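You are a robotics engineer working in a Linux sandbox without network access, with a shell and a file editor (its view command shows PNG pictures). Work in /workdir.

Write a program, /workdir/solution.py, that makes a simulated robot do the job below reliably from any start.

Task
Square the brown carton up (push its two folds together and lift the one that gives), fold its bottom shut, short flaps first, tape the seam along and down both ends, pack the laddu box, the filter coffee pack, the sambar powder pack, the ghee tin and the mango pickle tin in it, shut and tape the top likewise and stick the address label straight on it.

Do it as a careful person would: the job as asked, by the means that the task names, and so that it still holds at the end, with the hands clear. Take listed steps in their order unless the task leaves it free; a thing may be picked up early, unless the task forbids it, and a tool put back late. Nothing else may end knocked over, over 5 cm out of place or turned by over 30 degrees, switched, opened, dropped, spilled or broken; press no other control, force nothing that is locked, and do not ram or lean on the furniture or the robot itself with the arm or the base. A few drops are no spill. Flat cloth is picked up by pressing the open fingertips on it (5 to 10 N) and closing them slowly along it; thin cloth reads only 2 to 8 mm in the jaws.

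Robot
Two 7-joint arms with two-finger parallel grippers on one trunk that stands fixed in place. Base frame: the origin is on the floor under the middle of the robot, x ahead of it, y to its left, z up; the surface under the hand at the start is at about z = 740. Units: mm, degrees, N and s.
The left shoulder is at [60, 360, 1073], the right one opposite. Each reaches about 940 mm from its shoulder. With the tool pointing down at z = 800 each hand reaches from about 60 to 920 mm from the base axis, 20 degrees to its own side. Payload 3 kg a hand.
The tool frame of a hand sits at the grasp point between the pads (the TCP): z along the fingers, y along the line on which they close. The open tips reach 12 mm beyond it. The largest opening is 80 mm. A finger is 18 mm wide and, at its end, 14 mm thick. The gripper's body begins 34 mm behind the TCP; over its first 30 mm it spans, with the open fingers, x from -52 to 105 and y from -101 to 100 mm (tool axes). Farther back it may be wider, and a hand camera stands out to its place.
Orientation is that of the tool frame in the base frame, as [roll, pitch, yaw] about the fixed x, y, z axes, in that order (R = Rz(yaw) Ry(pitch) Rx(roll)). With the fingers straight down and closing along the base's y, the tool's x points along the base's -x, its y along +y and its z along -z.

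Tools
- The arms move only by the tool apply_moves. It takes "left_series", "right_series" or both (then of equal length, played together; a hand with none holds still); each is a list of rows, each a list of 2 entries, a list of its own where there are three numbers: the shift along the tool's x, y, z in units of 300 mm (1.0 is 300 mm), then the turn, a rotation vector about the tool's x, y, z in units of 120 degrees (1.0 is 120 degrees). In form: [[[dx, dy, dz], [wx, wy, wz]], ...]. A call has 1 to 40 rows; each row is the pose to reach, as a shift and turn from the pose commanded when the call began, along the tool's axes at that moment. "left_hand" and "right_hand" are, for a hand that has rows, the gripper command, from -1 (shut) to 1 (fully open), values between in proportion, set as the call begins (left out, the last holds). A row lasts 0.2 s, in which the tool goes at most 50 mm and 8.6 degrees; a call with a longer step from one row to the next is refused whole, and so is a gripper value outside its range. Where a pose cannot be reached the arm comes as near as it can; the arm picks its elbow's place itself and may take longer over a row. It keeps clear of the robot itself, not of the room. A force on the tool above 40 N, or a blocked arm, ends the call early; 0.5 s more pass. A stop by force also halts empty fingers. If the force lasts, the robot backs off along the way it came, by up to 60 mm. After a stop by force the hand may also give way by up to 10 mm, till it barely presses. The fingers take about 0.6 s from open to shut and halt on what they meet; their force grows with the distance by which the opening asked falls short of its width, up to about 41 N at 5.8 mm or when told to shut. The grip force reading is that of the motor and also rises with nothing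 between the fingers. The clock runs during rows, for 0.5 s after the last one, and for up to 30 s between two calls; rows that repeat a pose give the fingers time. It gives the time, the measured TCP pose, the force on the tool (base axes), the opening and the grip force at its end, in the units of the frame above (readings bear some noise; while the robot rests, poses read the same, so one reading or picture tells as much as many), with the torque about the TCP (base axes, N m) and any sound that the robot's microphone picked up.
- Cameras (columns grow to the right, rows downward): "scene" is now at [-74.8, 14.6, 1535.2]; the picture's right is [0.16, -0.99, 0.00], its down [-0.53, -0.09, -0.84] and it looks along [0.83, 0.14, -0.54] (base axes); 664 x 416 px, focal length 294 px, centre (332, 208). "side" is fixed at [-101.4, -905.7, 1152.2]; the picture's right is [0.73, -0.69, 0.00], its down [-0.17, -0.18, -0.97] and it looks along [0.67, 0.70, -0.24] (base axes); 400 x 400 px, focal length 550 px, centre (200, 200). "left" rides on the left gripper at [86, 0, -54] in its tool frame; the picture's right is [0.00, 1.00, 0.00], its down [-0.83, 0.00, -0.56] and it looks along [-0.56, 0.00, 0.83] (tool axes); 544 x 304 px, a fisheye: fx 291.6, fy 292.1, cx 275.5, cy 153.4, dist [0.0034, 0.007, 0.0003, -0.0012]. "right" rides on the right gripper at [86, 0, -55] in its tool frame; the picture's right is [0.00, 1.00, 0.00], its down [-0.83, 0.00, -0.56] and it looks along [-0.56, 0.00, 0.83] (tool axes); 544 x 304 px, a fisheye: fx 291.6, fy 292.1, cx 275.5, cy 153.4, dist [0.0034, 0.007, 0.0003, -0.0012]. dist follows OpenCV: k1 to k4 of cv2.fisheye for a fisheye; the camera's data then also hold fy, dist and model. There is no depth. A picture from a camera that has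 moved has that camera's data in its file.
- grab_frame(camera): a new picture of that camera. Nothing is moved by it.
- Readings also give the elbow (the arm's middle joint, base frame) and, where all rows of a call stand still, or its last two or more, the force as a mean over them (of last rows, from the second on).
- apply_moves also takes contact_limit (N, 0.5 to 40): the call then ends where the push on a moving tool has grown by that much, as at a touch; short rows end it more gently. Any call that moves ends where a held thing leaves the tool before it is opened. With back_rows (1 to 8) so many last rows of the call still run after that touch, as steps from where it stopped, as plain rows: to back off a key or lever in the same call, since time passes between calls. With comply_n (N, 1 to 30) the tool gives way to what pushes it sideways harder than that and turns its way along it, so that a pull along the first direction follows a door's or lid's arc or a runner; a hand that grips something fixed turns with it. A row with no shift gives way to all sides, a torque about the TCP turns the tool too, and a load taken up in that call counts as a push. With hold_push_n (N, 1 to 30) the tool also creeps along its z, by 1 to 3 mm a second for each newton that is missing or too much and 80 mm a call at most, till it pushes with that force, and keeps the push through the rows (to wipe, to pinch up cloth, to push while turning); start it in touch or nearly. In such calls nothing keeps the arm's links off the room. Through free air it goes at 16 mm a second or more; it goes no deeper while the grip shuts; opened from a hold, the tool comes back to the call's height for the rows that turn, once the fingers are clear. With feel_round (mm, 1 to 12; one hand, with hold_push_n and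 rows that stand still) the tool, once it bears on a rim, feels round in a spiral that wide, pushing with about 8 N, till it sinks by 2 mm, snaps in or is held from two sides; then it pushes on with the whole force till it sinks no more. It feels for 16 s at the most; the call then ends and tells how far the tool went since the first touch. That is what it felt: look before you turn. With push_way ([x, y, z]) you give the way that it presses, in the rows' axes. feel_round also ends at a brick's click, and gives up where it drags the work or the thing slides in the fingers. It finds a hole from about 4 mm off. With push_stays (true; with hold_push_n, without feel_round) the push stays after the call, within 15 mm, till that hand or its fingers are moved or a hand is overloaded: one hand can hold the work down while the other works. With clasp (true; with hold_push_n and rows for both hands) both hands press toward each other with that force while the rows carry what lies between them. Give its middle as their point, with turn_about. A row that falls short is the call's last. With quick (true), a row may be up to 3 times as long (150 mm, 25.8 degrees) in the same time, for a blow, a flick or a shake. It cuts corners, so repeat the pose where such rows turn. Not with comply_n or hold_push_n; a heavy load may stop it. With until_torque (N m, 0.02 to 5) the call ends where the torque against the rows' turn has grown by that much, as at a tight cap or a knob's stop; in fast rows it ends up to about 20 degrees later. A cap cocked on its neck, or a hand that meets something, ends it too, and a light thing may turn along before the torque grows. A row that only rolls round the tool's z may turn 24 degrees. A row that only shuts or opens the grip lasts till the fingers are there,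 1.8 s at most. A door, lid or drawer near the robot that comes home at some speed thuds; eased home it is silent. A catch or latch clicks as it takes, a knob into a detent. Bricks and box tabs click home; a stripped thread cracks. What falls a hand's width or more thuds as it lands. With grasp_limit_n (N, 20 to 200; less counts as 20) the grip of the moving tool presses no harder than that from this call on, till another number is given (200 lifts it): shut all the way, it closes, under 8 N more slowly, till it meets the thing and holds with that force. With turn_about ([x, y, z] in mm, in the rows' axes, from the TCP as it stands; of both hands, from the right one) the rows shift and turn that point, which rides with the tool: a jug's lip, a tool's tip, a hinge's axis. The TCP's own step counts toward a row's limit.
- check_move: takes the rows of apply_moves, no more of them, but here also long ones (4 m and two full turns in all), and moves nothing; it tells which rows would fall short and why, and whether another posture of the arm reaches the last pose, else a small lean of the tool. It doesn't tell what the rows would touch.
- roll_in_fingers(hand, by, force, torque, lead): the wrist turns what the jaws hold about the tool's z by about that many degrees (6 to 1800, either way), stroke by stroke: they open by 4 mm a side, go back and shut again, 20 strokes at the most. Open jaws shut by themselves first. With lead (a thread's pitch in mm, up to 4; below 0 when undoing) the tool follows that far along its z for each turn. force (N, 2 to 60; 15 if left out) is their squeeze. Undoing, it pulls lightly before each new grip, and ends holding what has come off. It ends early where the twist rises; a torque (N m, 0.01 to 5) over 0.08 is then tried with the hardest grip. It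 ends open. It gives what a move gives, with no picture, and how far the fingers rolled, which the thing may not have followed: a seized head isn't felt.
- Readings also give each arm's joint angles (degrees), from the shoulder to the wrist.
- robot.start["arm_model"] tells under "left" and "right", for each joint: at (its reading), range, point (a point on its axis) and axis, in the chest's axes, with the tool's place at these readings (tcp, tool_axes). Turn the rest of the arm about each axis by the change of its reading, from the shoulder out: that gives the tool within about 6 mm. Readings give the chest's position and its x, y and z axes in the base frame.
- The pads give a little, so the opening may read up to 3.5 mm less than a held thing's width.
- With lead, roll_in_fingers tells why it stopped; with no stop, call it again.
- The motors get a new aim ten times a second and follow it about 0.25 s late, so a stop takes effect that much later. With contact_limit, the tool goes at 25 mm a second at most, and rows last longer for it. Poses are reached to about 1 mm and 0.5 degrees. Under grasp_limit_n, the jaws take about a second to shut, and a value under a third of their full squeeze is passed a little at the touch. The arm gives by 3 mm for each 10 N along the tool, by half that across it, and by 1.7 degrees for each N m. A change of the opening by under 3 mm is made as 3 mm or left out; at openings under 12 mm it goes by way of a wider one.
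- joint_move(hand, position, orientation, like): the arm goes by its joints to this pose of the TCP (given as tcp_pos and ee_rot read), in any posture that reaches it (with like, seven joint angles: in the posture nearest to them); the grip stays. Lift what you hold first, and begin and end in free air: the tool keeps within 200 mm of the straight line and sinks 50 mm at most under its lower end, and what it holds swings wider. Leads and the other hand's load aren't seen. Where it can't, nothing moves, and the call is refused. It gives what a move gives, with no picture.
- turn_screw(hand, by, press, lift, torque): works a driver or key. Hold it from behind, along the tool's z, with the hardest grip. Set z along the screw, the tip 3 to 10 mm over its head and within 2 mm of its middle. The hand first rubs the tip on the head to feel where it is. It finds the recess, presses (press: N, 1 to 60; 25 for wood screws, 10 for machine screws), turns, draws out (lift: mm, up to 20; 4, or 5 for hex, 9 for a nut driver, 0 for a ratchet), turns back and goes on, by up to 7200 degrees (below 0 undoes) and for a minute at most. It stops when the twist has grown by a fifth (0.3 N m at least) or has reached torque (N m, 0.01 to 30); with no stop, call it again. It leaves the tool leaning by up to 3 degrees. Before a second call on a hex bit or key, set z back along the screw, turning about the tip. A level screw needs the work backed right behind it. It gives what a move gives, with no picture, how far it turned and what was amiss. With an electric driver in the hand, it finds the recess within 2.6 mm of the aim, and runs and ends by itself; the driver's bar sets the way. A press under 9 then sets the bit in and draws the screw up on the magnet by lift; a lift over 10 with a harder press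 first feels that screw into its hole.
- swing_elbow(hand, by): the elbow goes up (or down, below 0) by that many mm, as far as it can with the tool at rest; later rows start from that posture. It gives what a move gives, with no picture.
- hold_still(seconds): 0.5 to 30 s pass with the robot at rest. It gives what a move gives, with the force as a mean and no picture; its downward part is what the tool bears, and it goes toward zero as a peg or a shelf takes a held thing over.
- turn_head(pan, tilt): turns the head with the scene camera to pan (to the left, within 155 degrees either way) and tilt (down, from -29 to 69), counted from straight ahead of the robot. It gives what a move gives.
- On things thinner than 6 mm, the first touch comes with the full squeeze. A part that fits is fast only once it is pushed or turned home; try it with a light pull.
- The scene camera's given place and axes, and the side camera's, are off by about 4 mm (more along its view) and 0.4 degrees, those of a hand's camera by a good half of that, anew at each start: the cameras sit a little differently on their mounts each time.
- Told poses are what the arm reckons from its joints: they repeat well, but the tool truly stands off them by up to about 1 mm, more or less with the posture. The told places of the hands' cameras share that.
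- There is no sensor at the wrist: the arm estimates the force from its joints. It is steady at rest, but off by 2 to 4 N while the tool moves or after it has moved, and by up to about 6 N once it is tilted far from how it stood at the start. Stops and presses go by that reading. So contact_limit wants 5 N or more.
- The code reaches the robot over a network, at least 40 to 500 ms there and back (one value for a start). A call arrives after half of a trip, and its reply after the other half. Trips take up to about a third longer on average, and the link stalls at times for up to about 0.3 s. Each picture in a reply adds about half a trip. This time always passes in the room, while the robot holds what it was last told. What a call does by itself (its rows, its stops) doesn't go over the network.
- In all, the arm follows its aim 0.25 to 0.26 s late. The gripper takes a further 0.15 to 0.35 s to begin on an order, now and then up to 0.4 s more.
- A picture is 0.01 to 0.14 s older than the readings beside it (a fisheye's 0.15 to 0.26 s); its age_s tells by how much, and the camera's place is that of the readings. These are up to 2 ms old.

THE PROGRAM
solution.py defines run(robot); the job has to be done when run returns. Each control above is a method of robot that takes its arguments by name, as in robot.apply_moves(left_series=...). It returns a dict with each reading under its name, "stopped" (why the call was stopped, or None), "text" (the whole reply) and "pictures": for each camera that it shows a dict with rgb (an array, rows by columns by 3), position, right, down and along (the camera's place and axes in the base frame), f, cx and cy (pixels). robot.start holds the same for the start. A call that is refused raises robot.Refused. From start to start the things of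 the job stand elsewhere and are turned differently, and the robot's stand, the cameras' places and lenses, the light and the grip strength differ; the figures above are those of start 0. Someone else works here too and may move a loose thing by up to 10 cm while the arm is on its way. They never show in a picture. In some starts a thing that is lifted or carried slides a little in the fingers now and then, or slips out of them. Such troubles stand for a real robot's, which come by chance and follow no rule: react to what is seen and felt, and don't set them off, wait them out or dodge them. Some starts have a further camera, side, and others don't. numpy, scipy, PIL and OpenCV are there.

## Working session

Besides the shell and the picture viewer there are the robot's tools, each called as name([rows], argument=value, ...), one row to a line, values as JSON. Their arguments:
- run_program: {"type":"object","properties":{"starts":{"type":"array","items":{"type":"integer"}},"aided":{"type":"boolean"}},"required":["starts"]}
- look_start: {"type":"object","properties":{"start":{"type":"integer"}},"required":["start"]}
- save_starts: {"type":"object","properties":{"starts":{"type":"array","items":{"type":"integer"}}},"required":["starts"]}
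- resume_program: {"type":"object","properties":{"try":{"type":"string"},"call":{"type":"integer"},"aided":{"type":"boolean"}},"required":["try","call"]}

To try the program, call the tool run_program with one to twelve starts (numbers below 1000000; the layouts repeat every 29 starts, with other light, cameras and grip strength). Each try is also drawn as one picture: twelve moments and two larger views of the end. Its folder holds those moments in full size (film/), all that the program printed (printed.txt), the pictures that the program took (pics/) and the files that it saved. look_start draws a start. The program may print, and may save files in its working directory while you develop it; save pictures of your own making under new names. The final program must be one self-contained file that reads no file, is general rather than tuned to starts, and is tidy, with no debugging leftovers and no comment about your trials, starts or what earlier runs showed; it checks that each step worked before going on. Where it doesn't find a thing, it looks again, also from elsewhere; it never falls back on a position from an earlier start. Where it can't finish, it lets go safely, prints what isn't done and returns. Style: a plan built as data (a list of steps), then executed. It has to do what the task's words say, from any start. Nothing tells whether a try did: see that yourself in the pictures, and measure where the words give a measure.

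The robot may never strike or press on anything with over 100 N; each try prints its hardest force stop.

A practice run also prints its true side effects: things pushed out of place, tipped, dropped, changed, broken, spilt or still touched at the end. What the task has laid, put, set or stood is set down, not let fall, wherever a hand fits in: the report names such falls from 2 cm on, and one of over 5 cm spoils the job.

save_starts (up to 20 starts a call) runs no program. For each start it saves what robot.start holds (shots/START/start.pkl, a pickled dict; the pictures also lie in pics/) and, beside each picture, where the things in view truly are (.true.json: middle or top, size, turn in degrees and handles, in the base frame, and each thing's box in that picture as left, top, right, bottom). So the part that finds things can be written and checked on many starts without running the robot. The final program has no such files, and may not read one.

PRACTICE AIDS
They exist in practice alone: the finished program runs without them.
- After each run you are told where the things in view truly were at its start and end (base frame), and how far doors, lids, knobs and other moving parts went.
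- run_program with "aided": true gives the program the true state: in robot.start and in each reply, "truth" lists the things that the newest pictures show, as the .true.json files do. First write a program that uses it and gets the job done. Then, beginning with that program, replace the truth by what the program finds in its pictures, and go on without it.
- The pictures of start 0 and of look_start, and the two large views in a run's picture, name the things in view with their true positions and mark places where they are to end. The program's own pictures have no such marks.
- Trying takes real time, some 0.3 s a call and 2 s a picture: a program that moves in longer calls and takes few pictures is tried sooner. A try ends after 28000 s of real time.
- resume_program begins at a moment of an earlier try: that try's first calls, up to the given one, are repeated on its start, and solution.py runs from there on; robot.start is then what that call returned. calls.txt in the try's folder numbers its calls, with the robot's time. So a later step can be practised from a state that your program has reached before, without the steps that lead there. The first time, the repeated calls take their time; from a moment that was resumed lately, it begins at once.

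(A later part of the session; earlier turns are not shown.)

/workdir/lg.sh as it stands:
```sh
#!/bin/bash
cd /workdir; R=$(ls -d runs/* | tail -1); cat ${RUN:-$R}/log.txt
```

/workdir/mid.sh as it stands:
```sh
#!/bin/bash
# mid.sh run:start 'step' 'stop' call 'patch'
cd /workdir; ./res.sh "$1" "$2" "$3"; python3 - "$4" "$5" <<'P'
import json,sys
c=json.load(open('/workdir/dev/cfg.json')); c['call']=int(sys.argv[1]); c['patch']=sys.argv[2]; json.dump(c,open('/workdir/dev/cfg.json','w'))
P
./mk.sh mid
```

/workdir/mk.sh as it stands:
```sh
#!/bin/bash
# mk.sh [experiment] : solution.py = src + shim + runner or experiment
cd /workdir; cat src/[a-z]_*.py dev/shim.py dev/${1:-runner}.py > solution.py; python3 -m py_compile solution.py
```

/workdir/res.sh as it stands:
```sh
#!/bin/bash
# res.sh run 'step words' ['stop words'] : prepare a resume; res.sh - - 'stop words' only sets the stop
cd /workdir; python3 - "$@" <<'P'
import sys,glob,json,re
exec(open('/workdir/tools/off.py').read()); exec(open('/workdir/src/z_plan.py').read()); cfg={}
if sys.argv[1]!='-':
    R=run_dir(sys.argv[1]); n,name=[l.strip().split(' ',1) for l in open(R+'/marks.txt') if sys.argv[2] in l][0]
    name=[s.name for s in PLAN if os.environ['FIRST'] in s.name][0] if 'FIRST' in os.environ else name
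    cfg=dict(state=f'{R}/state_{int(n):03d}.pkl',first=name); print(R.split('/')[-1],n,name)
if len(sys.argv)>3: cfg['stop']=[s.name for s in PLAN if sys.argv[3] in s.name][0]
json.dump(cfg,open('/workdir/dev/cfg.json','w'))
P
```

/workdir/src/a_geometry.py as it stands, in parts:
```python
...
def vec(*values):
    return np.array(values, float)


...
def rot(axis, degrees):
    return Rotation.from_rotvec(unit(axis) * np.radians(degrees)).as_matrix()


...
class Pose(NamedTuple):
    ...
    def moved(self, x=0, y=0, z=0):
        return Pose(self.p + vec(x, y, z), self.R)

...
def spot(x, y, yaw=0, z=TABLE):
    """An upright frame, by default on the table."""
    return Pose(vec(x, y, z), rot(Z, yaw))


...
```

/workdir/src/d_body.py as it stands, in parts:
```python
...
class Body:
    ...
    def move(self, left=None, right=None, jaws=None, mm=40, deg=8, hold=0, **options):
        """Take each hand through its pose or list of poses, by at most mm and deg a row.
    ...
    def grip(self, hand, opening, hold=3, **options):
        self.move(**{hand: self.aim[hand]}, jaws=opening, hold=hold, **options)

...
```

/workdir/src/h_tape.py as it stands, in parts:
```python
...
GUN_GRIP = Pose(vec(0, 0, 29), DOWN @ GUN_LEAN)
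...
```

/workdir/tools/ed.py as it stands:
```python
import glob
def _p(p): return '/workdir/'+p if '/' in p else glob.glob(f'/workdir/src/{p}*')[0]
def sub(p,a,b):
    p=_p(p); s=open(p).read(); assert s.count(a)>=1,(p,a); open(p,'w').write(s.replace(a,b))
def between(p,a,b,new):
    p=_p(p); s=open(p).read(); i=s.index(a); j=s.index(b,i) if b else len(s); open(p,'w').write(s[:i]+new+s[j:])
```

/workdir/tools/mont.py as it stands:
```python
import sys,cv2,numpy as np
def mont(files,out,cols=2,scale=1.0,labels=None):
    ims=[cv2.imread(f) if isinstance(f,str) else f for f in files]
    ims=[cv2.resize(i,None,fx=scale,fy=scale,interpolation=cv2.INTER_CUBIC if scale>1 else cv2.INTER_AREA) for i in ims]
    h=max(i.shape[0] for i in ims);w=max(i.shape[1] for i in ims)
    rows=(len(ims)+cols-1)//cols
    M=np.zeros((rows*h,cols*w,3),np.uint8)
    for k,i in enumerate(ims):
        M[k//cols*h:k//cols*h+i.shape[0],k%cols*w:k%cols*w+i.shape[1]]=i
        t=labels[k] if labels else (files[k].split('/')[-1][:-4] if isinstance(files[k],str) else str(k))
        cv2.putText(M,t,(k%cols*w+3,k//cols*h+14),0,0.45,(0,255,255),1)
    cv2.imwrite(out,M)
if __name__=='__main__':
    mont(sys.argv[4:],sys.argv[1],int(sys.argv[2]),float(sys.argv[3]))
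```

resume_program(try="111_start118", call=218, aided=true)

```text
start 118: the program ran to its end; ended at 644 s after 112 calls; force stops 0; side effects: parcel coffee was dropped, not set down; filter coffee pack was let fall 7 cm into its place; picture: runs/119_start118/film.png
truly, at the start (base frame, mm): brown carton middle [678.0, -86.0, 742.0], turned -83.0 degrees; laddu box middle [645.0, 296.0, 757.0], turned 11.0 degrees; brown carton inside top [634.0, -91.0, 818.0], turned -83.0 degrees; filter coffee pack middle [660.0, 121.0, 758.0], turned -2.0 degrees; sambar powder pack middle [839.0, 240.0, 755.0], turned -23.0 degrees; ghee tin middle [753.0, 148.0, 760.0], turned -94.0 degrees; mango pickle tin middle [843.0, 135.0, 760.0], turned -89.0 degrees; address label middle [901.0, -281.0, 815.0], turned -118.0 degrees; brown carton back bottom flap middle [608.0, -245.0, 751.0], turned to 0.0 degrees (shut 90.0, open 0.0); brown carton back wall middle [696.0, -234.0, 751.0], turned to 178.0 degrees (shut 90.0, open 0.0); brown carton front bottom flap middle [590.0, -96.0, 742.0], turned to 0.0 degrees (shut 90.0, open 0.0); brown carton left bottom flap middle [590.0, -61.0, 748.0], turned to 0.0 degrees (shut 90.0, open 0.0); brown carton back top flap middle [784.0, -224.0, 751.0], turned to 0.0 degrees (shut 90.0, open 0.0); brown carton left wall middle [674.0, -51.0, 748.0], turned to 2.0 degrees (shut 90.0, open 0.0); brown carton front top flap middle [766.0, -75.0, 742.0], turned to 0.0 degrees (shut 90.0, open 0.0); brown carton left top flap middle [758.0, -41.0, 748.0], turned to 0.0 degrees (shut 90.0, open 0.0)
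truly, at the end (base frame, mm): brown carton middle [740.0, -212.0, 792.0], turned -106.0 degrees; laddu box middle [666.0, -240.0, 765.0], turned -15.0 degrees; brown carton inside top [666.0, -191.0, 748.0], turned -106.0 degrees; filter coffee pack middle [691.0, -152.0, 765.0], turned -18.0 degrees; sambar powder pack middle [839.0, 240.0, 755.0], turned -23.0 degrees; ghee tin middle [753.0, 148.0, 760.0], turned -94.0 degrees; mango pickle tin middle [843.0, 135.0, 760.0], turned -89.0 degrees; address label middle [901.0, -281.0, 815.0], turned -118.0 degrees; brown carton right top flap middle [627.0, -330.0, 863.0], turned to -52.1 degrees (shut 90.0, open 0.0); brown carton back top flap middle [562.0, -167.0, 867.0], turned to -50.6 degrees (shut 90.0, open 0.0); brown carton front top flap middle [768.0, -220.0, 867.0], turned to -50.4 degrees (shut 90.0, open 0.0); brown carton left top flap middle [703.0, -57.0, 863.0], turned to -51.8 degrees (shut 90.0, open 0.0); brown carton right wall middle [634.0, -301.0, 792.0], turned to 87.5 degrees (shut 90.0, open 0.0); brown carton back wall middle [590.0, -175.0, 792.0], turned to 92.5 degrees (shut 90.0, open 0.0); brown carton right bottom flap middle [643.0, -264.0, 746.0], turned to 89.9 degrees (shut 90.0, open 0.0); brown carton left wall middle [696.0, -86.0, 792.0], turned to 87.5 degrees (shut 90.0, open 0.0)
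truly, parts that move: brown carton back bottom flap turns from 90 (shut) to 0 (open) degrees: 0 at the start, 0 to 90.2 on the way, 90.2 at the end; brown carton back wall turns from 90 (shut) to 0 (open) degrees: 178 at the start, 92.5 to 178 on the way, 92.5 at the end; brown carton front bottom flap turns from 90 (shut) to 0 (open) degrees: 0 at the start, 0 to 90.2 on the way, 90.2 at the end; brown carton left bottom flap turns from 90 (shut) to 0 (open) degrees: 0 at the start, 0 to 89.9 on the way, 89.9 at the end; brown carton back top flap turns from 90 (shut) to 0 (open) degrees: 0 at the start, -50.6 to 0 on the way, -50.6 at the end; brown carton left wall turns from 90 (shut) to 0 (open) degrees: 2 at the start, 2 to 87.5 on the way, 87.5 at the end; brown carton front top flap turns from 90 (shut) to 0 (open) degrees: 0 at the start, -50.4 to 0 on the way, -50.4 at the end; brown carton left top flap turns from 90 (shut) to 0 (open) degrees: 0 at the start, -51.9 to 0 on the way, -51.8 at the end
Trouble in 'pack the filter coffee pack': the filter coffee pack is not to be seen at its place
Trouble in 'pack the filter coffee pack': the filter coffee pack is not to be seen at its place
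Trouble in 'pack the filter coffee pack': the filter coffee pack is not to be seen at its place
Trouble in 'pack the filter coffee pack': the filter coffee pack is not to be seen at its place
Trouble in 'pack the filter coffee pack': the filter coffee pack is not to be seen at its place
Trouble in 'pack the filter coffee pack': the filter coffee pack is not to be seen at its place
```

```bash
cd /workdir; ./lg.sh | cut -c1-190 | sed 's/[a-z]tf=-5[0-2] *//g' | sed -n '16,50p'; sed -n '/^#20[5-9] /,$p' runs/111_start125/log.txt | cut -c1-170 | head -14
```

```text
!! Trouble in 'pack the filter coffee pack': the filter coffee pack is not to be seen at its place
#233 L[661,121,893] w80.0 | C[740,-212,792]-16 lw=88 
#234 L[661,121,1050] F[1,2,4] | C[740,-212,792]-16 lw=88 
#235 R[600,-340,1150] w79.7 | C[740,-212,792]-16 lw=88 
#236 R[600,-340,1150] | C[740,-212,792]-16 lw=88 
#237 Jl [16,5,8,101,-1,75,24] 
#238 Jr [5,-4,-3,111,0,72,2] 
#239 Jl [16,5,8,101,-1,75,24] 
#240 Jr [5,-4,-3,111,0,72,2] 
#241 L[600,130,1150] F[0,3,3] w80.0 R[600,-340,1150] w79.7 | C[740,-212,792]-16 lw=88 
#244 L[531,1,1180] w80.0 R[531,-469,1180] w79.7 | C[740,-212,792]-16 lw=88 
#247 L[629,169,1050] F[3,2,4] | C[740,-212,792]-16 lw=88 
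#248 L[754,74,970] w80.0 | C[740,-212,792]-16 lw=88 
#249 L[754,75,892] | C[740,-212,792]-16 lw=88 
   see filter coffee pack NONE [('[704,-293]', 0.0, np.float64(0.0)), ('[692,-272]', 0.67, np.float64(0.0))]
!! Trouble in 'pack the filter coffee pack': the filter coffee pack is not to be seen at its place
#251 L[754,75,893] w80.0 | C[740,-212,792]-16 lw=88 
#252 L[753,75,1050] | C[740,-212,792]-16 lw=88 
#253 R[530,-470,1180] w79.7 | C[740,-212,792]-16 lw=88 
#254 R[530,-470,1180] | C[740,-212,792]-16 lw=88 
#255 Jl [19,4,4,101,0,74,23] 
#256 Jr [4,-4,-2,111,0,73,2] 
#257 Jl [19,5,4,101,0,74,23] 
#258 Jr [4,-4,-2,111,0,73,2] 
#259 L[600,130,1150] w80.0 R[600,-340,1150] w79.7 | C[740,-212,792]-16 lw=88 
#262 L[530,0,1180] w80.0 R[530,-470,1180] w79.7 | C[740,-212,792]-16 lw=88 
#265 L[630,170,1050] | C[740,-212,792]-16 lw=88 
#266 L[753,74,970] w80.0 | C[740,-212,792]-16 lw=88 
#267 L[753,74,894] F[1,2,4] | C[740,-212,792]-16 lw=88 
   see filter coffee pack NONE [('[703,-296]', 0.0, np.float64(0.0)), ('[719,-310]', 0.0, np.float64(0.0))]
!! Trouble in 'pack the filter coffee pack': the filter coffee pack is not to be seen at its place
#269 L[753,74,893] w80.0 | C[740,-212,792]-16 lw=88 
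#270 L[753,74,1050] F[4,1,3] | C[740,-212,792]-16 lw=88 
#271 R[530,-470,1180] w79.7 | C[740,-212,792]-16 lw=88 
#272 R[530,-470,1180] | C[740,-212,792]-16 lw=88 
#205 R[601,-419,1149] | C[736,-209,792]-14 btf=-50 ftf=-51 ltf=-51 rtf=-52 
#206 L[630,170,1050] | C[736,-209,792]-14 btf=-50 ftf=-51 ltf=-51 rtf=-52 
#207 L[671,-152,990] w80.1 | C[736,-209,792]-14 btf=-50 ftf=-51 ltf=-51 rtf=-52 
#209 L[612,102,990] F[0,-2,-3] w80.1 | C[736,-209,792]-14 btf=-50 ftf=-51 ltf=-51 rtf=-52 
#210 L[612,102,893] | C[736,-209,792]-14 btf=-50 ltf=-51 rtf=-52 
   see filter coffee pack [611,101] -3.3  m0.99 s1.00 err[-1.  -3.2] -0.3 
#212 L[610,100,799] w72.2 | C[736,-209,792]-14 btf=-50 ltf=-51 rtf=-52 fil[609,27,758]1 
#213 L[611,101,773] | C[736,-209,792]-14 btf=-50 ltf=-51 rtf=-52 fil[608,9,758]1 
#214 L[611,100,773] w0.9 g0 | C[736,-209,792]-14 btf=-50 ltf=-51 rtf=-52 
!! Trouble in 'pack the filter coffee pack': the filter coffee pack is not square in the jaws
#217 L[611,100,773] w15.0 | C[736,-209,792]-14 btf=-50 ltf=-51 rtf=-52 
#218 L[611,101,1050] | C[736,-209,792]-14 btf=-50 ftf=-51 ltf=-51 rtf=-52 
#219 R[600,-420,1150] w79.6 | C[736,-209,792]-14 btf=-50 ftf=-51 ltf=-51 rtf=-52 
#220 R[600,-420,1150] | C[736,-209,792]-14 btf=-50 ftf=-51 ltf=-51 rtf=-52 
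```

```bash
cd /workdir; ./lg.sh | cut -c1-190 | sed 's/[a-z]tf=-5[0-2] *//g' | sed -n '1,16p'; head -3 runs/119_start118/calls.txt; tail -n +216 runs/119_start118/calls.txt | head -5;  tail -n +216 runs/118_start118/calls.txt | head -5; tail -n +216 runs/111_start118/calls.txt | head -5; ls runs/119_start118/*.png | head
```

```text
#219 L[684,-170,845] F[1,3,4] w49.1 g21 | C[740,-211,792]-16 lw=88 
#220 L[684,-170,936] w49.1 | C[740,-211,792]-16 lw=88 fil[686,-167,921]-14t16 
#221 R[600,-420,1150] w79.7 | C[740,-211,792]-16 lw=88 
#222 R[600,-420,1150] | C[740,-211,792]-16 lw=88 
#223 L[684,-169,896] F[2,0,4] w49.1 | C[740,-211,792]-16 lw=88 fil[686,-166,881]-15t16 
#224 L[684,-169,846] w49.1 | C[740,-211,792]-16 lw=88 fil[686,-166,831]-15t16 
#225 L[684,-169,845] w61.1 | C[740,-212,792]-16 lw=88 fil[691,-152,765]-18 
#226 L[684,-170,969] | C[740,-212,792]-16 lw=88 
#227 Jl [22,4,1,101,0,74,23] 
#228 Jr [5,-4,-2,111,0,72,2] 
=== pack the filter coffee pack @228 t=485 real=25
#229 L[630,170,1050] | C[740,-212,792]-16 lw=88 
#230 L[661,122,970] F[2,3,2] w80.0 | C[740,-212,792]-16 lw=88 
#231 L[661,121,893] | C[740,-212,792]-16 lw=88 
   see filter coffee pack NONE [('[881,95]', 0.0, np.float64(0.0)), ('[881,95]', 0.0, np.float64(0.0))]
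!! Trouble in 'pack the filter coffee pack': the filter coffee pack is not to be seen at its place
1 1.2 s joint_move
2 2.9 s joint_move
3 3.7 s apply_moves
216 457.5 s apply_moves
217 460.1 s apply_moves
218 464.5 s apply_moves
219 466.3 s apply_moves
220 468.3 s apply_moves
216 457.5 s apply_moves
217 460.1 s apply_moves
218 462.2 s apply_moves
219 464.1 s apply_moves
220 465.9 s apply_moves
216 457.5 s apply_moves
217 460.1 s apply_moves
218 462.2 s apply_moves
219 462.4 s grab_frame
220 462.6 s grab_frame
runs/119_start118/film.png
runs/119_start118/p232_left.png
runs/119_start118/p242_left.png
runs/119_start118/p243_right.png
runs/119_start118/p245_left.png
runs/119_start118/p246_right.png
runs/119_start118/p250_left.png
runs/119_start118/p260_left.png
runs/119_start118/p261_right.png
runs/119_start118/p263_left.png
```

```bash
cd /workdir; ./mid.sh 111:118 'pack the filter' 'pack the sambar' 217 "job.holding['left']=Held('filter coffee pack',50,body.pose('left').level(773)); P=body.aim['left']; body.move(left=Pose(vec(669,14,990),rot(Z,-10)@P.R)); body.grip('left',70)"
```

```text
111_start118 206 pack the filter coffee pack
```

resume_program(try="111_start118", call=217, aided=true)

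```text
start 118: the program crashed; ended at 462 s after 1 calls; force stops 0; side effects: none; picture: runs/120_start118/film.png
truly, at the start (base frame, mm): brown carton middle [678.0, -86.0, 742.0], turned -83.0 degrees; laddu box middle [645.0, 296.0, 757.0], turned 11.0 degrees; brown carton inside top [634.0, -91.0, 818.0], turned -83.0 degrees; filter coffee pack middle [660.0, 121.0, 758.0], turned -2.0 degrees; sambar powder pack middle [839.0, 240.0, 755.0], turned -23.0 degrees; ghee tin middle [753.0, 148.0, 760.0], turned -94.0 degrees; mango pickle tin middle [843.0, 135.0, 760.0], turned -89.0 degrees; address label middle [901.0, -281.0, 815.0], turned -118.0 degrees; brown carton back bottom flap middle [608.0, -245.0, 751.0], turned to 0.0 degrees (shut 90.0, open 0.0); brown carton back wall middle [696.0, -234.0, 751.0], turned to 178.0 degrees (shut 90.0, open 0.0); brown carton front bottom flap middle [590.0, -96.0, 742.0], turned to 0.0 degrees (shut 90.0, open 0.0); brown carton left bottom flap middle [590.0, -61.0, 748.0], turned to 0.0 degrees (shut 90.0, open 0.0); brown carton back top flap middle [784.0, -224.0, 751.0], turned to 0.0 degrees (shut 90.0, open 0.0); brown carton left wall middle [674.0, -51.0, 748.0], turned to 2.0 degrees (shut 90.0, open 0.0); brown carton front top flap middle [766.0, -75.0, 742.0], turned to 0.0 degrees (shut 90.0, open 0.0); brown carton left top flap middle [758.0, -41.0, 748.0], turned to 0.0 degrees (shut 90.0, open 0.0)
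truly, at the end (base frame, mm): brown carton middle [740.0, -211.0, 792.0], turned -106.0 degrees; laddu box middle [666.0, -240.0, 765.0], turned -15.0 degrees; brown carton inside top [666.0, -189.0, 748.0], turned -106.0 degrees; filter coffee pack middle [673.0, -10.0, 758.0], turned 0.0 degrees; sambar powder pack middle [839.0, 240.0, 755.0], turned -23.0 degrees; ghee tin middle [753.0, 148.0, 760.0], turned -94.0 degrees; mango pickle tin middle [843.0, 135.0, 760.0], turned -89.0 degrees; address label middle [901.0, -281.0, 815.0], turned -118.0 degrees; brown carton left top flap middle [703.0, -56.0, 863.0], turned to -51.7 degrees (shut 90.0, open 0.0); brown carton left wall middle [696.0, -85.0, 792.0], turned to 87.5 degrees (shut 90.0, open 0.0); brown carton back top flap middle [562.0, -166.0, 867.0], turned to -50.6 degrees (shut 90.0, open 0.0); brown carton left bottom flap middle [687.0, -122.0, 746.0], turned to 89.9 degrees (shut 90.0, open 0.0); brown carton front top flap middle [768.0, -219.0, 867.0], turned to -50.4 degrees (shut 90.0, open 0.0); brown carton back wall middle [590.0, -174.0, 792.0], turned to 92.5 degrees (shut 90.0, open 0.0); brown carton right top flap middle [627.0, -329.0, 863.0], turned to -52.1 degrees (shut 90.0, open 0.0); brown carton back bottom flap middle [627.0, -185.0, 742.0], turned to 90.2 degrees (shut 90.0, open 0.0)
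truly, parts that move: brown carton back bottom flap turns from 90 (shut) to 0 (open) degrees: 0 at the start, -0.6 to 90.3 on the way, 90.2 at the end; brown carton back wall turns from 90 (shut) to 0 (open) degrees: 178 at the start, 45 to 178 on the way, 92.5 at the end; brown carton front bottom flap turns from 90 (shut) to 0 (open) degrees: 0 at the start, 0 to 90.4 on the way, 90.2 at the end; brown carton left bottom flap turns from 90 (shut) to 0 (open) degrees: 0 at the start, 0 to 137.8 on the way, 89.9 at the end; brown carton back top flap turns from 90 (shut) to 0 (open) degrees: 0 at the start, -101.6 to 4.8 on the way, -50.6 at the end; brown carton left wall turns from 90 (shut) to 0 (open) degrees: 2 at the start, 2 to 135 on the way, 87.5 at the end; brown carton front top flap turns from 90 (shut) to 0 (open) degrees: 0 at the start, -101 to 4.6 on the way, -50.4 at the end; brown carton left top flap turns from 90 (shut) to 0 (open) degrees: 0 at the start, -103.8 to 0 on the way, -51.7 at the end
Traceback (most recent call last):
  File "solution.py", line 1806, in run
    exec(cfg.get('patch',''),globals(),locals())
    ~~~~^^^^^^^^^^^^^^^^^^^^^^^^^^^^^^^^^^^^^^^^
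  File "<string>", line 1, in <module>
  File "solution.py", line 465, in move
    if self.play(rows[first:first + 40], options):
       ~~~~~~~~~^^^^^^^^^^^^^^^^^^^^^^^^^^^^^^^^^
  File "solution.py", line 1738, in play
    try: return _play(s,rows,options)
                ~~~~~^^^^^^^^^^^^^^^^
  File "solution.py", line 482, in play
    raise Trouble(f"the arm stopped: {stopped}")
<run_path>.Trouble: the arm stopped: stopped in row 3 (left hand): the held thing left the tool; the commanded pose is now the measured one
```

```bash
cd /workdir; ./lg.sh | cut -c1-190 | sed 's/[a-z]tf=-5[0-2] *//g' | sed -n '1,2p;18,50p'
```

```text
#218 L[669,13,991] F[1,3,3] w39.1 | C[740,-211,792]-16 lw=88 stopped in row 3 (left hand): the held thing left the tool; the commanded pose is now the  heard: thud
```

```bash
cd /workdir; ./mid.sh 111:118 'pack the filter' 'pack the sambar' 217 "job.holding['left']=Held('filter coffee pack',50,body.pose('left').level(773)); P=body.aim['left']
with suppress(Trouble): body.move(left=Pose(vec(669,14,990),rot(Z,-10)@P.R)); body.grip('left',70)"
```

```text
111_start118 206 pack the filter coffee pack
```

resume_program(try="111_start118", call=217, aided=true)

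```text
start 118: the program ran to its end; ended at 537 s after 45 calls; force stops 0; side effects: none; picture: runs/121_start118/film.png
truly, at the start (base frame, mm): brown carton middle [678.0, -86.0, 742.0], turned -83.0 degrees; laddu box middle [645.0, 296.0, 757.0], turned 11.0 degrees; brown carton inside top [634.0, -91.0, 818.0], turned -83.0 degrees; filter coffee pack middle [660.0, 121.0, 758.0], turned -2.0 degrees; sambar powder pack middle [839.0, 240.0, 755.0], turned -23.0 degrees; ghee tin middle [753.0, 148.0, 760.0], turned -94.0 degrees; mango pickle tin middle [843.0, 135.0, 760.0], turned -89.0 degrees; address label middle [901.0, -281.0, 815.0], turned -118.0 degrees; brown carton back bottom flap middle [608.0, -245.0, 751.0], turned to 0.0 degrees (shut 90.0, open 0.0); brown carton back wall middle [696.0, -234.0, 751.0], turned to 178.0 degrees (shut 90.0, open 0.0); brown carton front bottom flap middle [590.0, -96.0, 742.0], turned to 0.0 degrees (shut 90.0, open 0.0); brown carton left bottom flap middle [590.0, -61.0, 748.0], turned to 0.0 degrees (shut 90.0, open 0.0); brown carton back top flap middle [784.0, -224.0, 751.0], turned to 0.0 degrees (shut 90.0, open 0.0); brown carton left wall middle [674.0, -51.0, 748.0], turned to 2.0 degrees (shut 90.0, open 0.0); brown carton front top flap middle [766.0, -75.0, 742.0], turned to 0.0 degrees (shut 90.0, open 0.0); brown carton left top flap middle [758.0, -41.0, 748.0], turned to 0.0 degrees (shut 90.0, open 0.0)
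truly, at the end (base frame, mm): brown carton middle [739.0, -211.0, 792.0], turned -106.0 degrees; laddu box middle [666.0, -241.0, 765.0], turned -15.0 degrees; brown carton inside top [665.0, -190.0, 748.0], turned -106.0 degrees; filter coffee pack middle [690.0, -159.0, 765.0], turned -14.0 degrees; sambar powder pack middle [839.0, 240.0, 755.0], turned -23.0 degrees; ghee tin middle [753.0, 148.0, 760.0], turned -94.0 degrees; mango pickle tin middle [843.0, 135.0, 760.0], turned -89.0 degrees; address label middle [901.0, -281.0, 815.0], turned -118.0 degrees; brown carton front top flap middle [768.0, -219.0, 867.0], turned to -50.4 degrees (shut 90.0, open 0.0); brown carton left top flap middle [701.0, -62.0, 869.0], turned to -39.6 degrees (shut 90.0, open 0.0); brown carton back top flap middle [561.0, -167.0, 867.0], turned to -50.6 degrees (shut 90.0, open 0.0); brown carton left wall middle [695.0, -86.0, 792.0], turned to 87.5 degrees (shut 90.0, open 0.0); brown carton right top flap middle [627.0, -330.0, 863.0], turned to -52.1 degrees (shut 90.0, open 0.0); brown carton back wall middle [590.0, -175.0, 792.0], turned to 92.5 degrees (shut 90.0, open 0.0); brown carton right wall middle [634.0, -301.0, 792.0], turned to 87.5 degrees (shut 90.0, open 0.0); brown carton left bottom flap middle [686.0, -123.0, 746.0], turned to 89.9 degrees (shut 90.0, open 0.0)
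truly, parts that move: brown carton back bottom flap turns from 90 (shut) to 0 (open) degrees: 0 at the start, 0 to 90.2 on the way, 90.2 at the end; brown carton back wall turns from 90 (shut) to 0 (open) degrees: 178 at the start, 92.5 to 178 on the way, 92.5 at the end; brown carton front bottom flap turns from 90 (shut) to 0 (open) degrees: 0 at the start, 0 to 90.2 on the way, 90.2 at the end; brown carton left bottom flap turns from 90 (shut) to 0 (open) degrees: 0 at the start, 0 to 89.9 on the way, 89.9 at the end; brown carton back top flap turns from 90 (shut) to 0 (open) degrees: 0 at the start, -50.6 to 0 on the way, -50.6 at the end; brown carton left wall turns from 90 (shut) to 0 (open) degrees: 2 at the start, 2 to 87.5 on the way, 87.5 at the end; brown carton front top flap turns from 90 (shut) to 0 (open) degrees: 0 at the start, -50.4 to 0 on the way, -50.4 at the end; brown carton left top flap turns from 90 (shut) to 0 (open) degrees: 0 at the start, -51.9 to 0 on the way, -39.6 at the end
```

```bash
cd /workdir; ./lg.sh | cut -c1-190 | sed 's/[a-z]tf=-5[0-2] *//g' | sed -n '1,2p;18,50p'
```

```text
#218 L[670,13,990] w49.1 | C[740,-211,792]-16 lw=88 
#219 L[670,14,990] F[2,2,3] w70.1 | C[740,-211,792]-16 lw=88 fil[671,13,758]-12  heard: thud
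   see filter coffee pack [671,13] -12.0  m0.98 s1.00 err[-0.5  0.1] 0.0 MOVED 108
#237 L[689,80,894] | C[740,-211,792]-16 lw=88 
   see filter coffee pack [671,13] -12.7  m0.98 s0.96 err[-0.1  0.2] -0.7 
#239 L[684,59,810] F[1,0,5] w14.0 | C[740,-211,792]-16 lw=88 
#240 L[665,-7,810] | C[739,-211,792]-16 ltf=-36 lw=88 
#241 L[666,-8,791] e[1,-1,4]/0 F[-1,0,4] | C[739,-211,792]-16 ltf=-40 lw=88 stopped in row 5 (left hand): the force on the tool changed by as much as was asked; the c
#242 L[690,82,790] F[0,-5,11] | C[739,-211,792]-16 ltf=-40 lw=88 fil[696,102,758]-12 
#243 L[691,85,967] e[0,3,-3]/0 | C[739,-211,792]-16 ltf=-40 lw=88 
#244 L[694,100,970] w80.0 | C[739,-211,792]-16 ltf=-40 lw=88 
#245 L[695,99,894] | C[739,-211,792]-16 ltf=-40 lw=88 
   see filter coffee pack [694,103] -12.3  m0.99 s1.00 err[-0.7 -0.6] -0.3 
#247 L[694,101,798] F[3,2,4] w72.0 | C[739,-211,792]-16 ltf=-40 lw=88 
#248 L[694,101,774] F[2,1,5] | C[739,-211,792]-16 ltf=-40 lw=88 
#249 L[695,102,774] F[2,1,5] w49.0 g21 | C[739,-211,792]-16 ltf=-40 lw=88 
   gripped [ 0.7 -1.6  0. ] 0.98 0.56
#251 R[631,-254,1084] | C[739,-211,792]-16 ltf=-40 lw=88 
   see UPRIGHT_SPREAD [673,-196] -14.8 [60,49,67,45] m0.84 s0.94 err[ 9.6 -3.8] 1.2 
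#253 R[600,-421,1150] | C[739,-211,792]-16 ltf=-40 lw=88 
#254 L[694,102,970] w49.0 | C[739,-211,792]-16 ltf=-40 lw=88 fil[695,101,955]-12 
#255 L[686,-172,847] w49.0 | C[739,-211,792]-16 ltf=-40 lw=88 fil[687,-167,828]-15t16 
#256 L[686,-172,797] w49.0 | C[739,-211,792]-16 ltf=-40 lw=88 fil[688,-167,778]-15t16 
#257 L[686,-172,797] F[0,0,4] w60.0 | C[739,-211,792]-16 ltf=-40 lw=88 fil[690,-159,765]-14 
#258 L[686,-171,970] | C[739,-211,792]-16 ltf=-40 lw=88 
#259 L[687,-171,971] w80.0 | C[739,-211,792]-16 ltf=-40 lw=88 
=== pack the sambar powder pack @260 t=537 real=78
```

```bash
cd /workdir; cat dev/gun_drops.py drops.sh dr.sh; for d in runs/{075,079,091,111,114}_*; do grep -h -B0 'red\[.*held thing\|red\[.*the h$\|red\[.*stopped in row [0-9]* (right hand): the h' $d/log.txt | sed -E 's/^(#[0-9]+ ).*(R\[[0-9,-]*\]).*(red\S*).*(row [0-9]+).*/\1\2 \3 \4/' | sed "s/^/$(basename $d) /"; done
```

```text
def run(robot):
    global bare_stretches
    job,cfg,first=begin(robot); body=job.body
    step=[s for s in PLAN if 'tape' in s.name][int('top' in cfg['which'])]; shape,height,_=step.arguments
    job.taped.add(height); bare_stretches=lambda *a: []
    for spec in cfg['drops']:
        log('=== DROP',spec)
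        try:
            rim=job.places['carton'].moved(z=height); body.move(left=ASIDE)
            take_gun(job)
            if isinstance(spec,int): body.move(right=upending(job)[:spec+1],deg=6)
            elif spec[0]=='slid':
                body.move(right=upending(job),deg=6); P=body.aim['right'].moved(z=-18); body.move(right=P); body.grip('right',27)
                ax=(P.R@GUN_LEAN.T)[:,0]; body.move(right=P.moved(*ax*spec[1])); body.grip('right',0,hold=5); body.move(right=body.aim['right'].moved(z=30))
                log('   emulated slid',grips_gun_at_roll(body))
                roll(body,rim,(-190,45+spec[1],85),(spec[2],45+spec[1],85),deg=6); raise Trouble('emulated')
            elif spec[0]=='flip':
                body.move(right=upending(job),deg=6); body.move(right=Pose(vec(spec[1],spec[2],1040),rot(Z,spec[3])@rot(Y,115)@GUN_GRIP.R))
            else:
                body.move(right=upending(job),deg=6); roll(body,rim,(-170,45,85),(spec[0],45,85),(spec[0],spec[1],85),deg=6)
            body.grip('right',30,hold=3); 
            body.grip('right',0,hold=4,grasp_limit_n=200)
        except Trouble as e: log('!!',e)
        log('   emulated',body.width('right')); snap(('right',))
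        try: let_go(job)
        except Trouble as e: log('!! let go',e)
        ok=carry_out(job,step._replace(tries=2)); body.move(right=HOME['right'].moved(0,-130,0)); snap(('right',))
        g=FRESH.get('red tape gun'); log('   RESULT',ok,g and (g['centre'],g['yaw'],g['tilt']))
        if not ok: snap(); return
        sight_carton(job,shape)
#!/bin/bash
python3 - "$1" "$2" <<'P'
import json,sys
c=json.load(open('/workdir/dev/cfg.json')); c['which']=sys.argv[1]; c['drops']=eval(sys.argv[2]); json.dump(c,open('/workdir/dev/cfg.json','w'))
P
#!/bin/bash
cd /workdir; ./lg.sh | grep -E "^(===|!!|FAIL|   (emul|handle 0.[0-5]|RESULT|see [TFG]))| w(29|30)\.[0-9] " | sed 's/C\[[^ ]* //; s/ lw=8[5-9]//; s/ err.*//' | cut -c1-130
075_start32 #87 R[722,-489,863] red[749,-488,769]21 row 5
079_start30 #88 R[778,-531,892] red[786,-522,769]7 row 7
091_start87 #416 R[748,-541,858] red[770,-536,769]24 row 5
091_start88 #108 R[766,-525,965] red[695,-537,768]73t175 row 35
091_start94 #108 R[665,-402,1104] red[634,-362,769]-19t180 row 16
091_start95 #332 R[753,-537,970] red[749,-603,769]24 row 10
111_start124 #111 R[720,-596,944] red[768,-752,783]93t90 row 20
114_start117 #91 R[721,-566,899] red[737,-571,769]59 row 16
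114_start118 #91 R[720,-566,918] red[756,-600,769]84 row 19
114_start123 #310 R[720,-528,940] red[834,-556,776]103t7 row 21
114_start125 #119 R[701,-543,991] red[850,-520,769]111t1 row 18
```

```bash
cd /workdir; python3 - <<'E'
exec(open('/workdir/tools/ed.py').read())
sub('dev/gun_drops.py',"            elif spec[0]=='flip':","""            elif spec[0]=='lay':
                P=spot(*spec[1:4])@GUN_GRIP; body.move(right=[Pose(vec(700,-560,900),rot(Z,spec[3]/2)@GUN_GRIP.R),P.moved(z=60),P.moved(z=spec[4])],deg=6)
            elif spec[0]=='edge':
                P=spot(*spec[1:4])@Pose(vec(0,0,spec[4]),rot(X,spec[5])@GUN_GRIP.R); body.move(right=[Pose(vec(700,-560,950),rot(Z,spec[3]/2)@GUN_GRIP.R),P.moved(z=60),P],deg=6)
            elif spec[0]=='flip':""")
sub('dev/gun_drops.py',"body.grip('right',30,hold=3); ","body.grip('right',30+30*(not isinstance(spec,int) and spec[0]=='lay'),hold=3); body.move(right=body.aim['right'].moved(z=50*(not isinstance(spec,int) and spec[0]=='lay')))")
E
./res.sh 091:92 'turn the carton'; ./drops.sh bottom "[('lay',770,-720,90,0),('lay',820,-600,160,0),4,5,3]"; ./mk.sh gun_drops
```

```text
091_start92 158 turn the carton upright
```

resume_program(try="091_start92", call=158, aided=true)

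```text
refused: try: one of 114_start117, 114_start125, 114_start123, 114_start129, 114_start178, 115_start118, 116_start118, 117_start129, 118_start118, 119_start118, 120_start118, 121_start118
```

```bash
cd /workdir; ./dr.sh
```

```text
=== pack the filter coffee pack @226 t=477 real=15
=== pack the sambar powder pack @260 t=537 real=78
```

```bash
cd /workdir; ./res.sh 114:123 'turn the carton'; ./drops.sh bottom "[('lay',770,-720,90,0),('lay',820,-600,160,0),4,5,3]"; ./mk.sh gun_drops
```

```text
114_start123 124 turn the carton upright
```

resume_program(try="114_start123", call=124, aided=true)

```text
start 123: the program ran to its end; ended at 549 s after 139 calls; force stops 0; side effects: none; picture: runs/122_start123/film.png
truly, at the start (base frame, mm): brown carton middle [690.0, -77.0, 742.0], turned -105.0 degrees; laddu box middle [640.0, 273.0, 757.0], turned 21.0 degrees; brown carton inside top [647.0, -66.0, 818.0], turned -105.0 degrees; filter coffee pack middle [645.0, 107.0, 758.0], turned 4.0 degrees; sambar powder pack middle [819.0, 269.0, 755.0], turned -13.0 degrees; ghee tin middle [747.0, 169.0, 760.0], turned -93.0 degrees; mango pickle tin middle [841.0, 146.0, 760.0], turned -59.0 degrees; address label middle [897.0, -246.0, 815.0], turned -94.0 degrees; brown carton back wall middle [651.0, -222.0, 751.0], turned to 178.0 degrees (shut 90.0, open 0.0); brown carton back bottom flap middle [565.0, -199.0, 751.0], turned to 0.0 degrees (shut 90.0, open 0.0); brown carton back top flap middle [737.0, -245.0, 751.0], turned to 0.0 degrees (shut 90.0, open 0.0); brown carton left bottom flap middle [618.0, -21.0, 748.0], turned to 0.0 degrees (shut 90.0, open 0.0); brown carton front bottom flap middle [605.0, -54.0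, 742.0], turned to 0.0 degrees (shut 90.0, open 0.0); brown carton left wall middle [700.0, -43.0, 748.0], turned to 2.0 degrees (shut 90.0, open 0.0); brown carton front top flap middle [776.0, -101.0, 742.0], turned to 0.0 degrees (shut 90.0, open 0.0); brown carton left top flap middle [782.0, -66.0, 748.0], turned to 0.0 degrees (shut 90.0, open 0.0)
truly, at the end (base frame, mm): brown carton middle [587.0, -176.0, 866.0], turned -88.0 degrees; laddu box middle [640.0, 273.0, 757.0], turned 21.0 degrees; brown carton inside top [664.0, -173.0, 911.0], turned -88.0 degrees; filter coffee pack middle [645.0, 107.0, 758.0], turned 4.0 degrees; sambar powder pack middle [819.0, 269.0, 755.0], turned -13.0 degrees; ghee tin middle [747.0, 169.0, 760.0], turned -93.0 degrees; mango pickle tin middle [841.0, 146.0, 760.0], turned -59.0 degrees; address label middle [897.0, -246.0, 815.0], turned -94.0 degrees; brown carton right bottom flap middle [667.0, -249.0, 913.0], turned to 90.0 degrees (shut 90.0, open 0.0); brown carton left bottom flap middle [661.0, -101.0, 913.0], turned to 90.0 degrees (shut 90.0, open 0.0); brown carton right wall middle [668.0, -287.0, 866.0], turned to 88.7 degrees (shut 90.0, open 0.0); brown carton left wall middle [660.0, -63.0, 866.0], turned to 88.7 degrees (shut 90.0, open 0.0); brown carton front bottom flap middle [625.0, -175.0, 917.0], turned to 90.3 degrees (shut 90.0, open 0.0); red tape gun middle [747.0, -350.0, 804.0], turned -131.0 degrees; brown carton back bottom flap middle [703.0, -175.0, 917.0], turned to 90.3 degrees (shut 90.0, open 0.0); brown carton right top flap middle [668.0, -287.0, 782.0], turned to -0.0 degrees (shut 90.0, open 0.0)
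truly, parts that move: brown carton back wall turns from 90 (shut) to 0 (open) degrees: 178 at the start, 45 to 178 on the way, 91.3 at the end; brown carton back bottom flap turns from 90 (shut) to 0 (open) degrees: 0 at the start, -0.2 to 90.3 on the way, 90.3 at the end; brown carton back top flap turns from 90 (shut) to 0 (open) degrees: 0 at the start, 0 to 6.2 on the way, 1.2 at the end; brown carton left bottom flap turns from 90 (shut) to 0 (open) degrees: 0 at the start, 0 to 137.8 on the way, 90 at the end; brown carton front bottom flap turns from 90 (shut) to 0 (open) degrees: 0 at the start, 0 to 90.3 on the way, 90.3 at the end; brown carton left wall turns from 90 (shut) to 0 (open) degrees: 2 at the start, 2 to 135 on the way, 88.7 at the end; brown carton front top flap turns from 90 (shut) to 0 (open) degrees: 0 at the start, 0 to 6.5 on the way, 1.3 at the end; brown carton left top flap turns from 90 (shut) to 0 (open) degrees: 0 at the start, 0 to 0 on the way, 0 at the end
Trouble in 'tape the bottom': the arm stopped: stopped in row 11 (right hand): the held thing left the tool; the commanded pose is now the measured one
Trouble in 'tape the bottom': cannot find the tape gun
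```

```bash
cd /workdir; ./dr.sh
```

```text
=== DROP ['lay', 770, -720, 90, 0]
   see TAPE_GUN [794,-442] 4.5  m0.87 s0.98  
   handle 0.5846053
!! the arm stopped: stopped in row 4 (right hand): the held thing left the tool; the commanded pose is now the measured one
   emulated 0.0
   see TAPE_GUN [786,-475] 16.7  m0.87 s0.99  
   RESULT True None
=== DROP ['lay', 820, -600, 160, 0]
   see TAPE_GUN [788,-443] 4.5  m0.86 s0.97  
   handle 0.59483165
!! the right hand fell short of its pose
   emulated 22.0
   RESULT True None
=== DROP 4
   see TAPE_GUN [782,-443] 4.7  m0.87 s0.98  
#208 R[720,-528,934] w29.9 |  red[671,-640,768]119t174 
#209 R[720,-528,934] w29.9 |  red[673,-639,767]119t176 
   emulated 0.0
   see FLIPPED_GUN [664,-687] 117.9  m0.88 s1.00
!! Trouble in 'tape the bottom': the arm stopped: stopped in row 11 (right hand): the held thing left the tool; the commanded pose
!! Trouble in 'tape the bottom': cannot find the tape gun
   RESULT False ([747.0, -350.0, 804.0], -131.0, 90)
```

```bash
cd /workdir; ./lg.sh | sed -n '/see FLIPPED/,$p' | cut -c1-170 | grep -v ' J[lr] '; ls runs/122_start123/p2[4-9]*png | tail -14 | tr '\n' ' '; python3 tools/mont.py v/a.png 3 1.0 $(ls runs/122_start123/p*right.png | tail -4) $(ls runs/122_start123/p*scene.png | tail -1) $(ls runs/122_start123/p*left.png | tail -2|head -1)
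```

```text
   see FLIPPED_GUN [664,-687] 117.9  m0.88 s1.00 err[ 184.1 -500.5] -59.1 
#230 R[709,-773,807] w61.9 | C[583,-182,866]-3  red[662,-650,768]118t174 
#231 R[709,-773,762] | C[583,-182,866]-3  red[663,-650,767]117t176 
#232 R[709,-773,762] w22.0 g18 | C[583,-182,866]-3  
#233 R[709,-477,1072] F[0,-1,-4] | C[583,-182,866]-3  red[708,-440,938]118t107 
#234 R[716,-435,1072] F[1,-1,-5] | C[583,-182,866]-3  red[715,-397,937]118t107 
#235 R[716,-435,1072] e[0,0,0]/9 q[4,38,-16,62,8,101,-7] | C[587,-176,866]2  red[747,-350,804]-131t90 stopped in row 11 (right hand): the held thing left the tool; the co
!! Trouble in 'tape the bottom': the arm stopped: stopped in row 11 (right hand): the held thing left the tool; the commanded pose is now the measured one
#236 L[601,480,1150] w79.6 | C[587,-176,866]2  
#237 L[601,480,1150] | C[587,-176,866]2  
#238 R[716,-435,1072] w14.0 | C[587,-176,866]2  
#239 R[716,-435,1072] | C[587,-176,866]2  
#244 L[600,130,1150] w79.6 R[600,-340,1150] w79.6 | C[587,-176,866]2  
#247 L[531,1,1180] w79.6 R[531,-469,1180] w79.6 | C[587,-176,866]2  
#250 L[670,239,1150] w79.6 R[670,-232,1150] w79.6 | C[587,-176,866]2  
!! Trouble in 'tape the bottom': cannot find the tape gun
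#254 L[670,240,1150] w79.6 | C[587,-176,866]2  
#255 L[670,240,1150] | C[587,-176,866]2  
#256 R[670,-230,1150] w79.6 | C[587,-176,866]2  
#257 R[670,-230,1150] | C[587,-176,866]2  
#260 R[600,-470,1150] | C[587,-176,866]2  
   RESULT False ([747.0, -350.0, 804.0], -131.0, 90)
runs/122_start123/p245_left.png runs/122_start123/p246_right.png runs/122_start123/p248_left.png runs/122_start123/p249_right.png runs/122_start123/p251_left.png runs/122_start123/p252_right.png runs/122_start123/p253_scene.png runs/122_start123/p261_right.png runs/122_start123/p262_scene.png runs/122_start123/p263_side.png 
```

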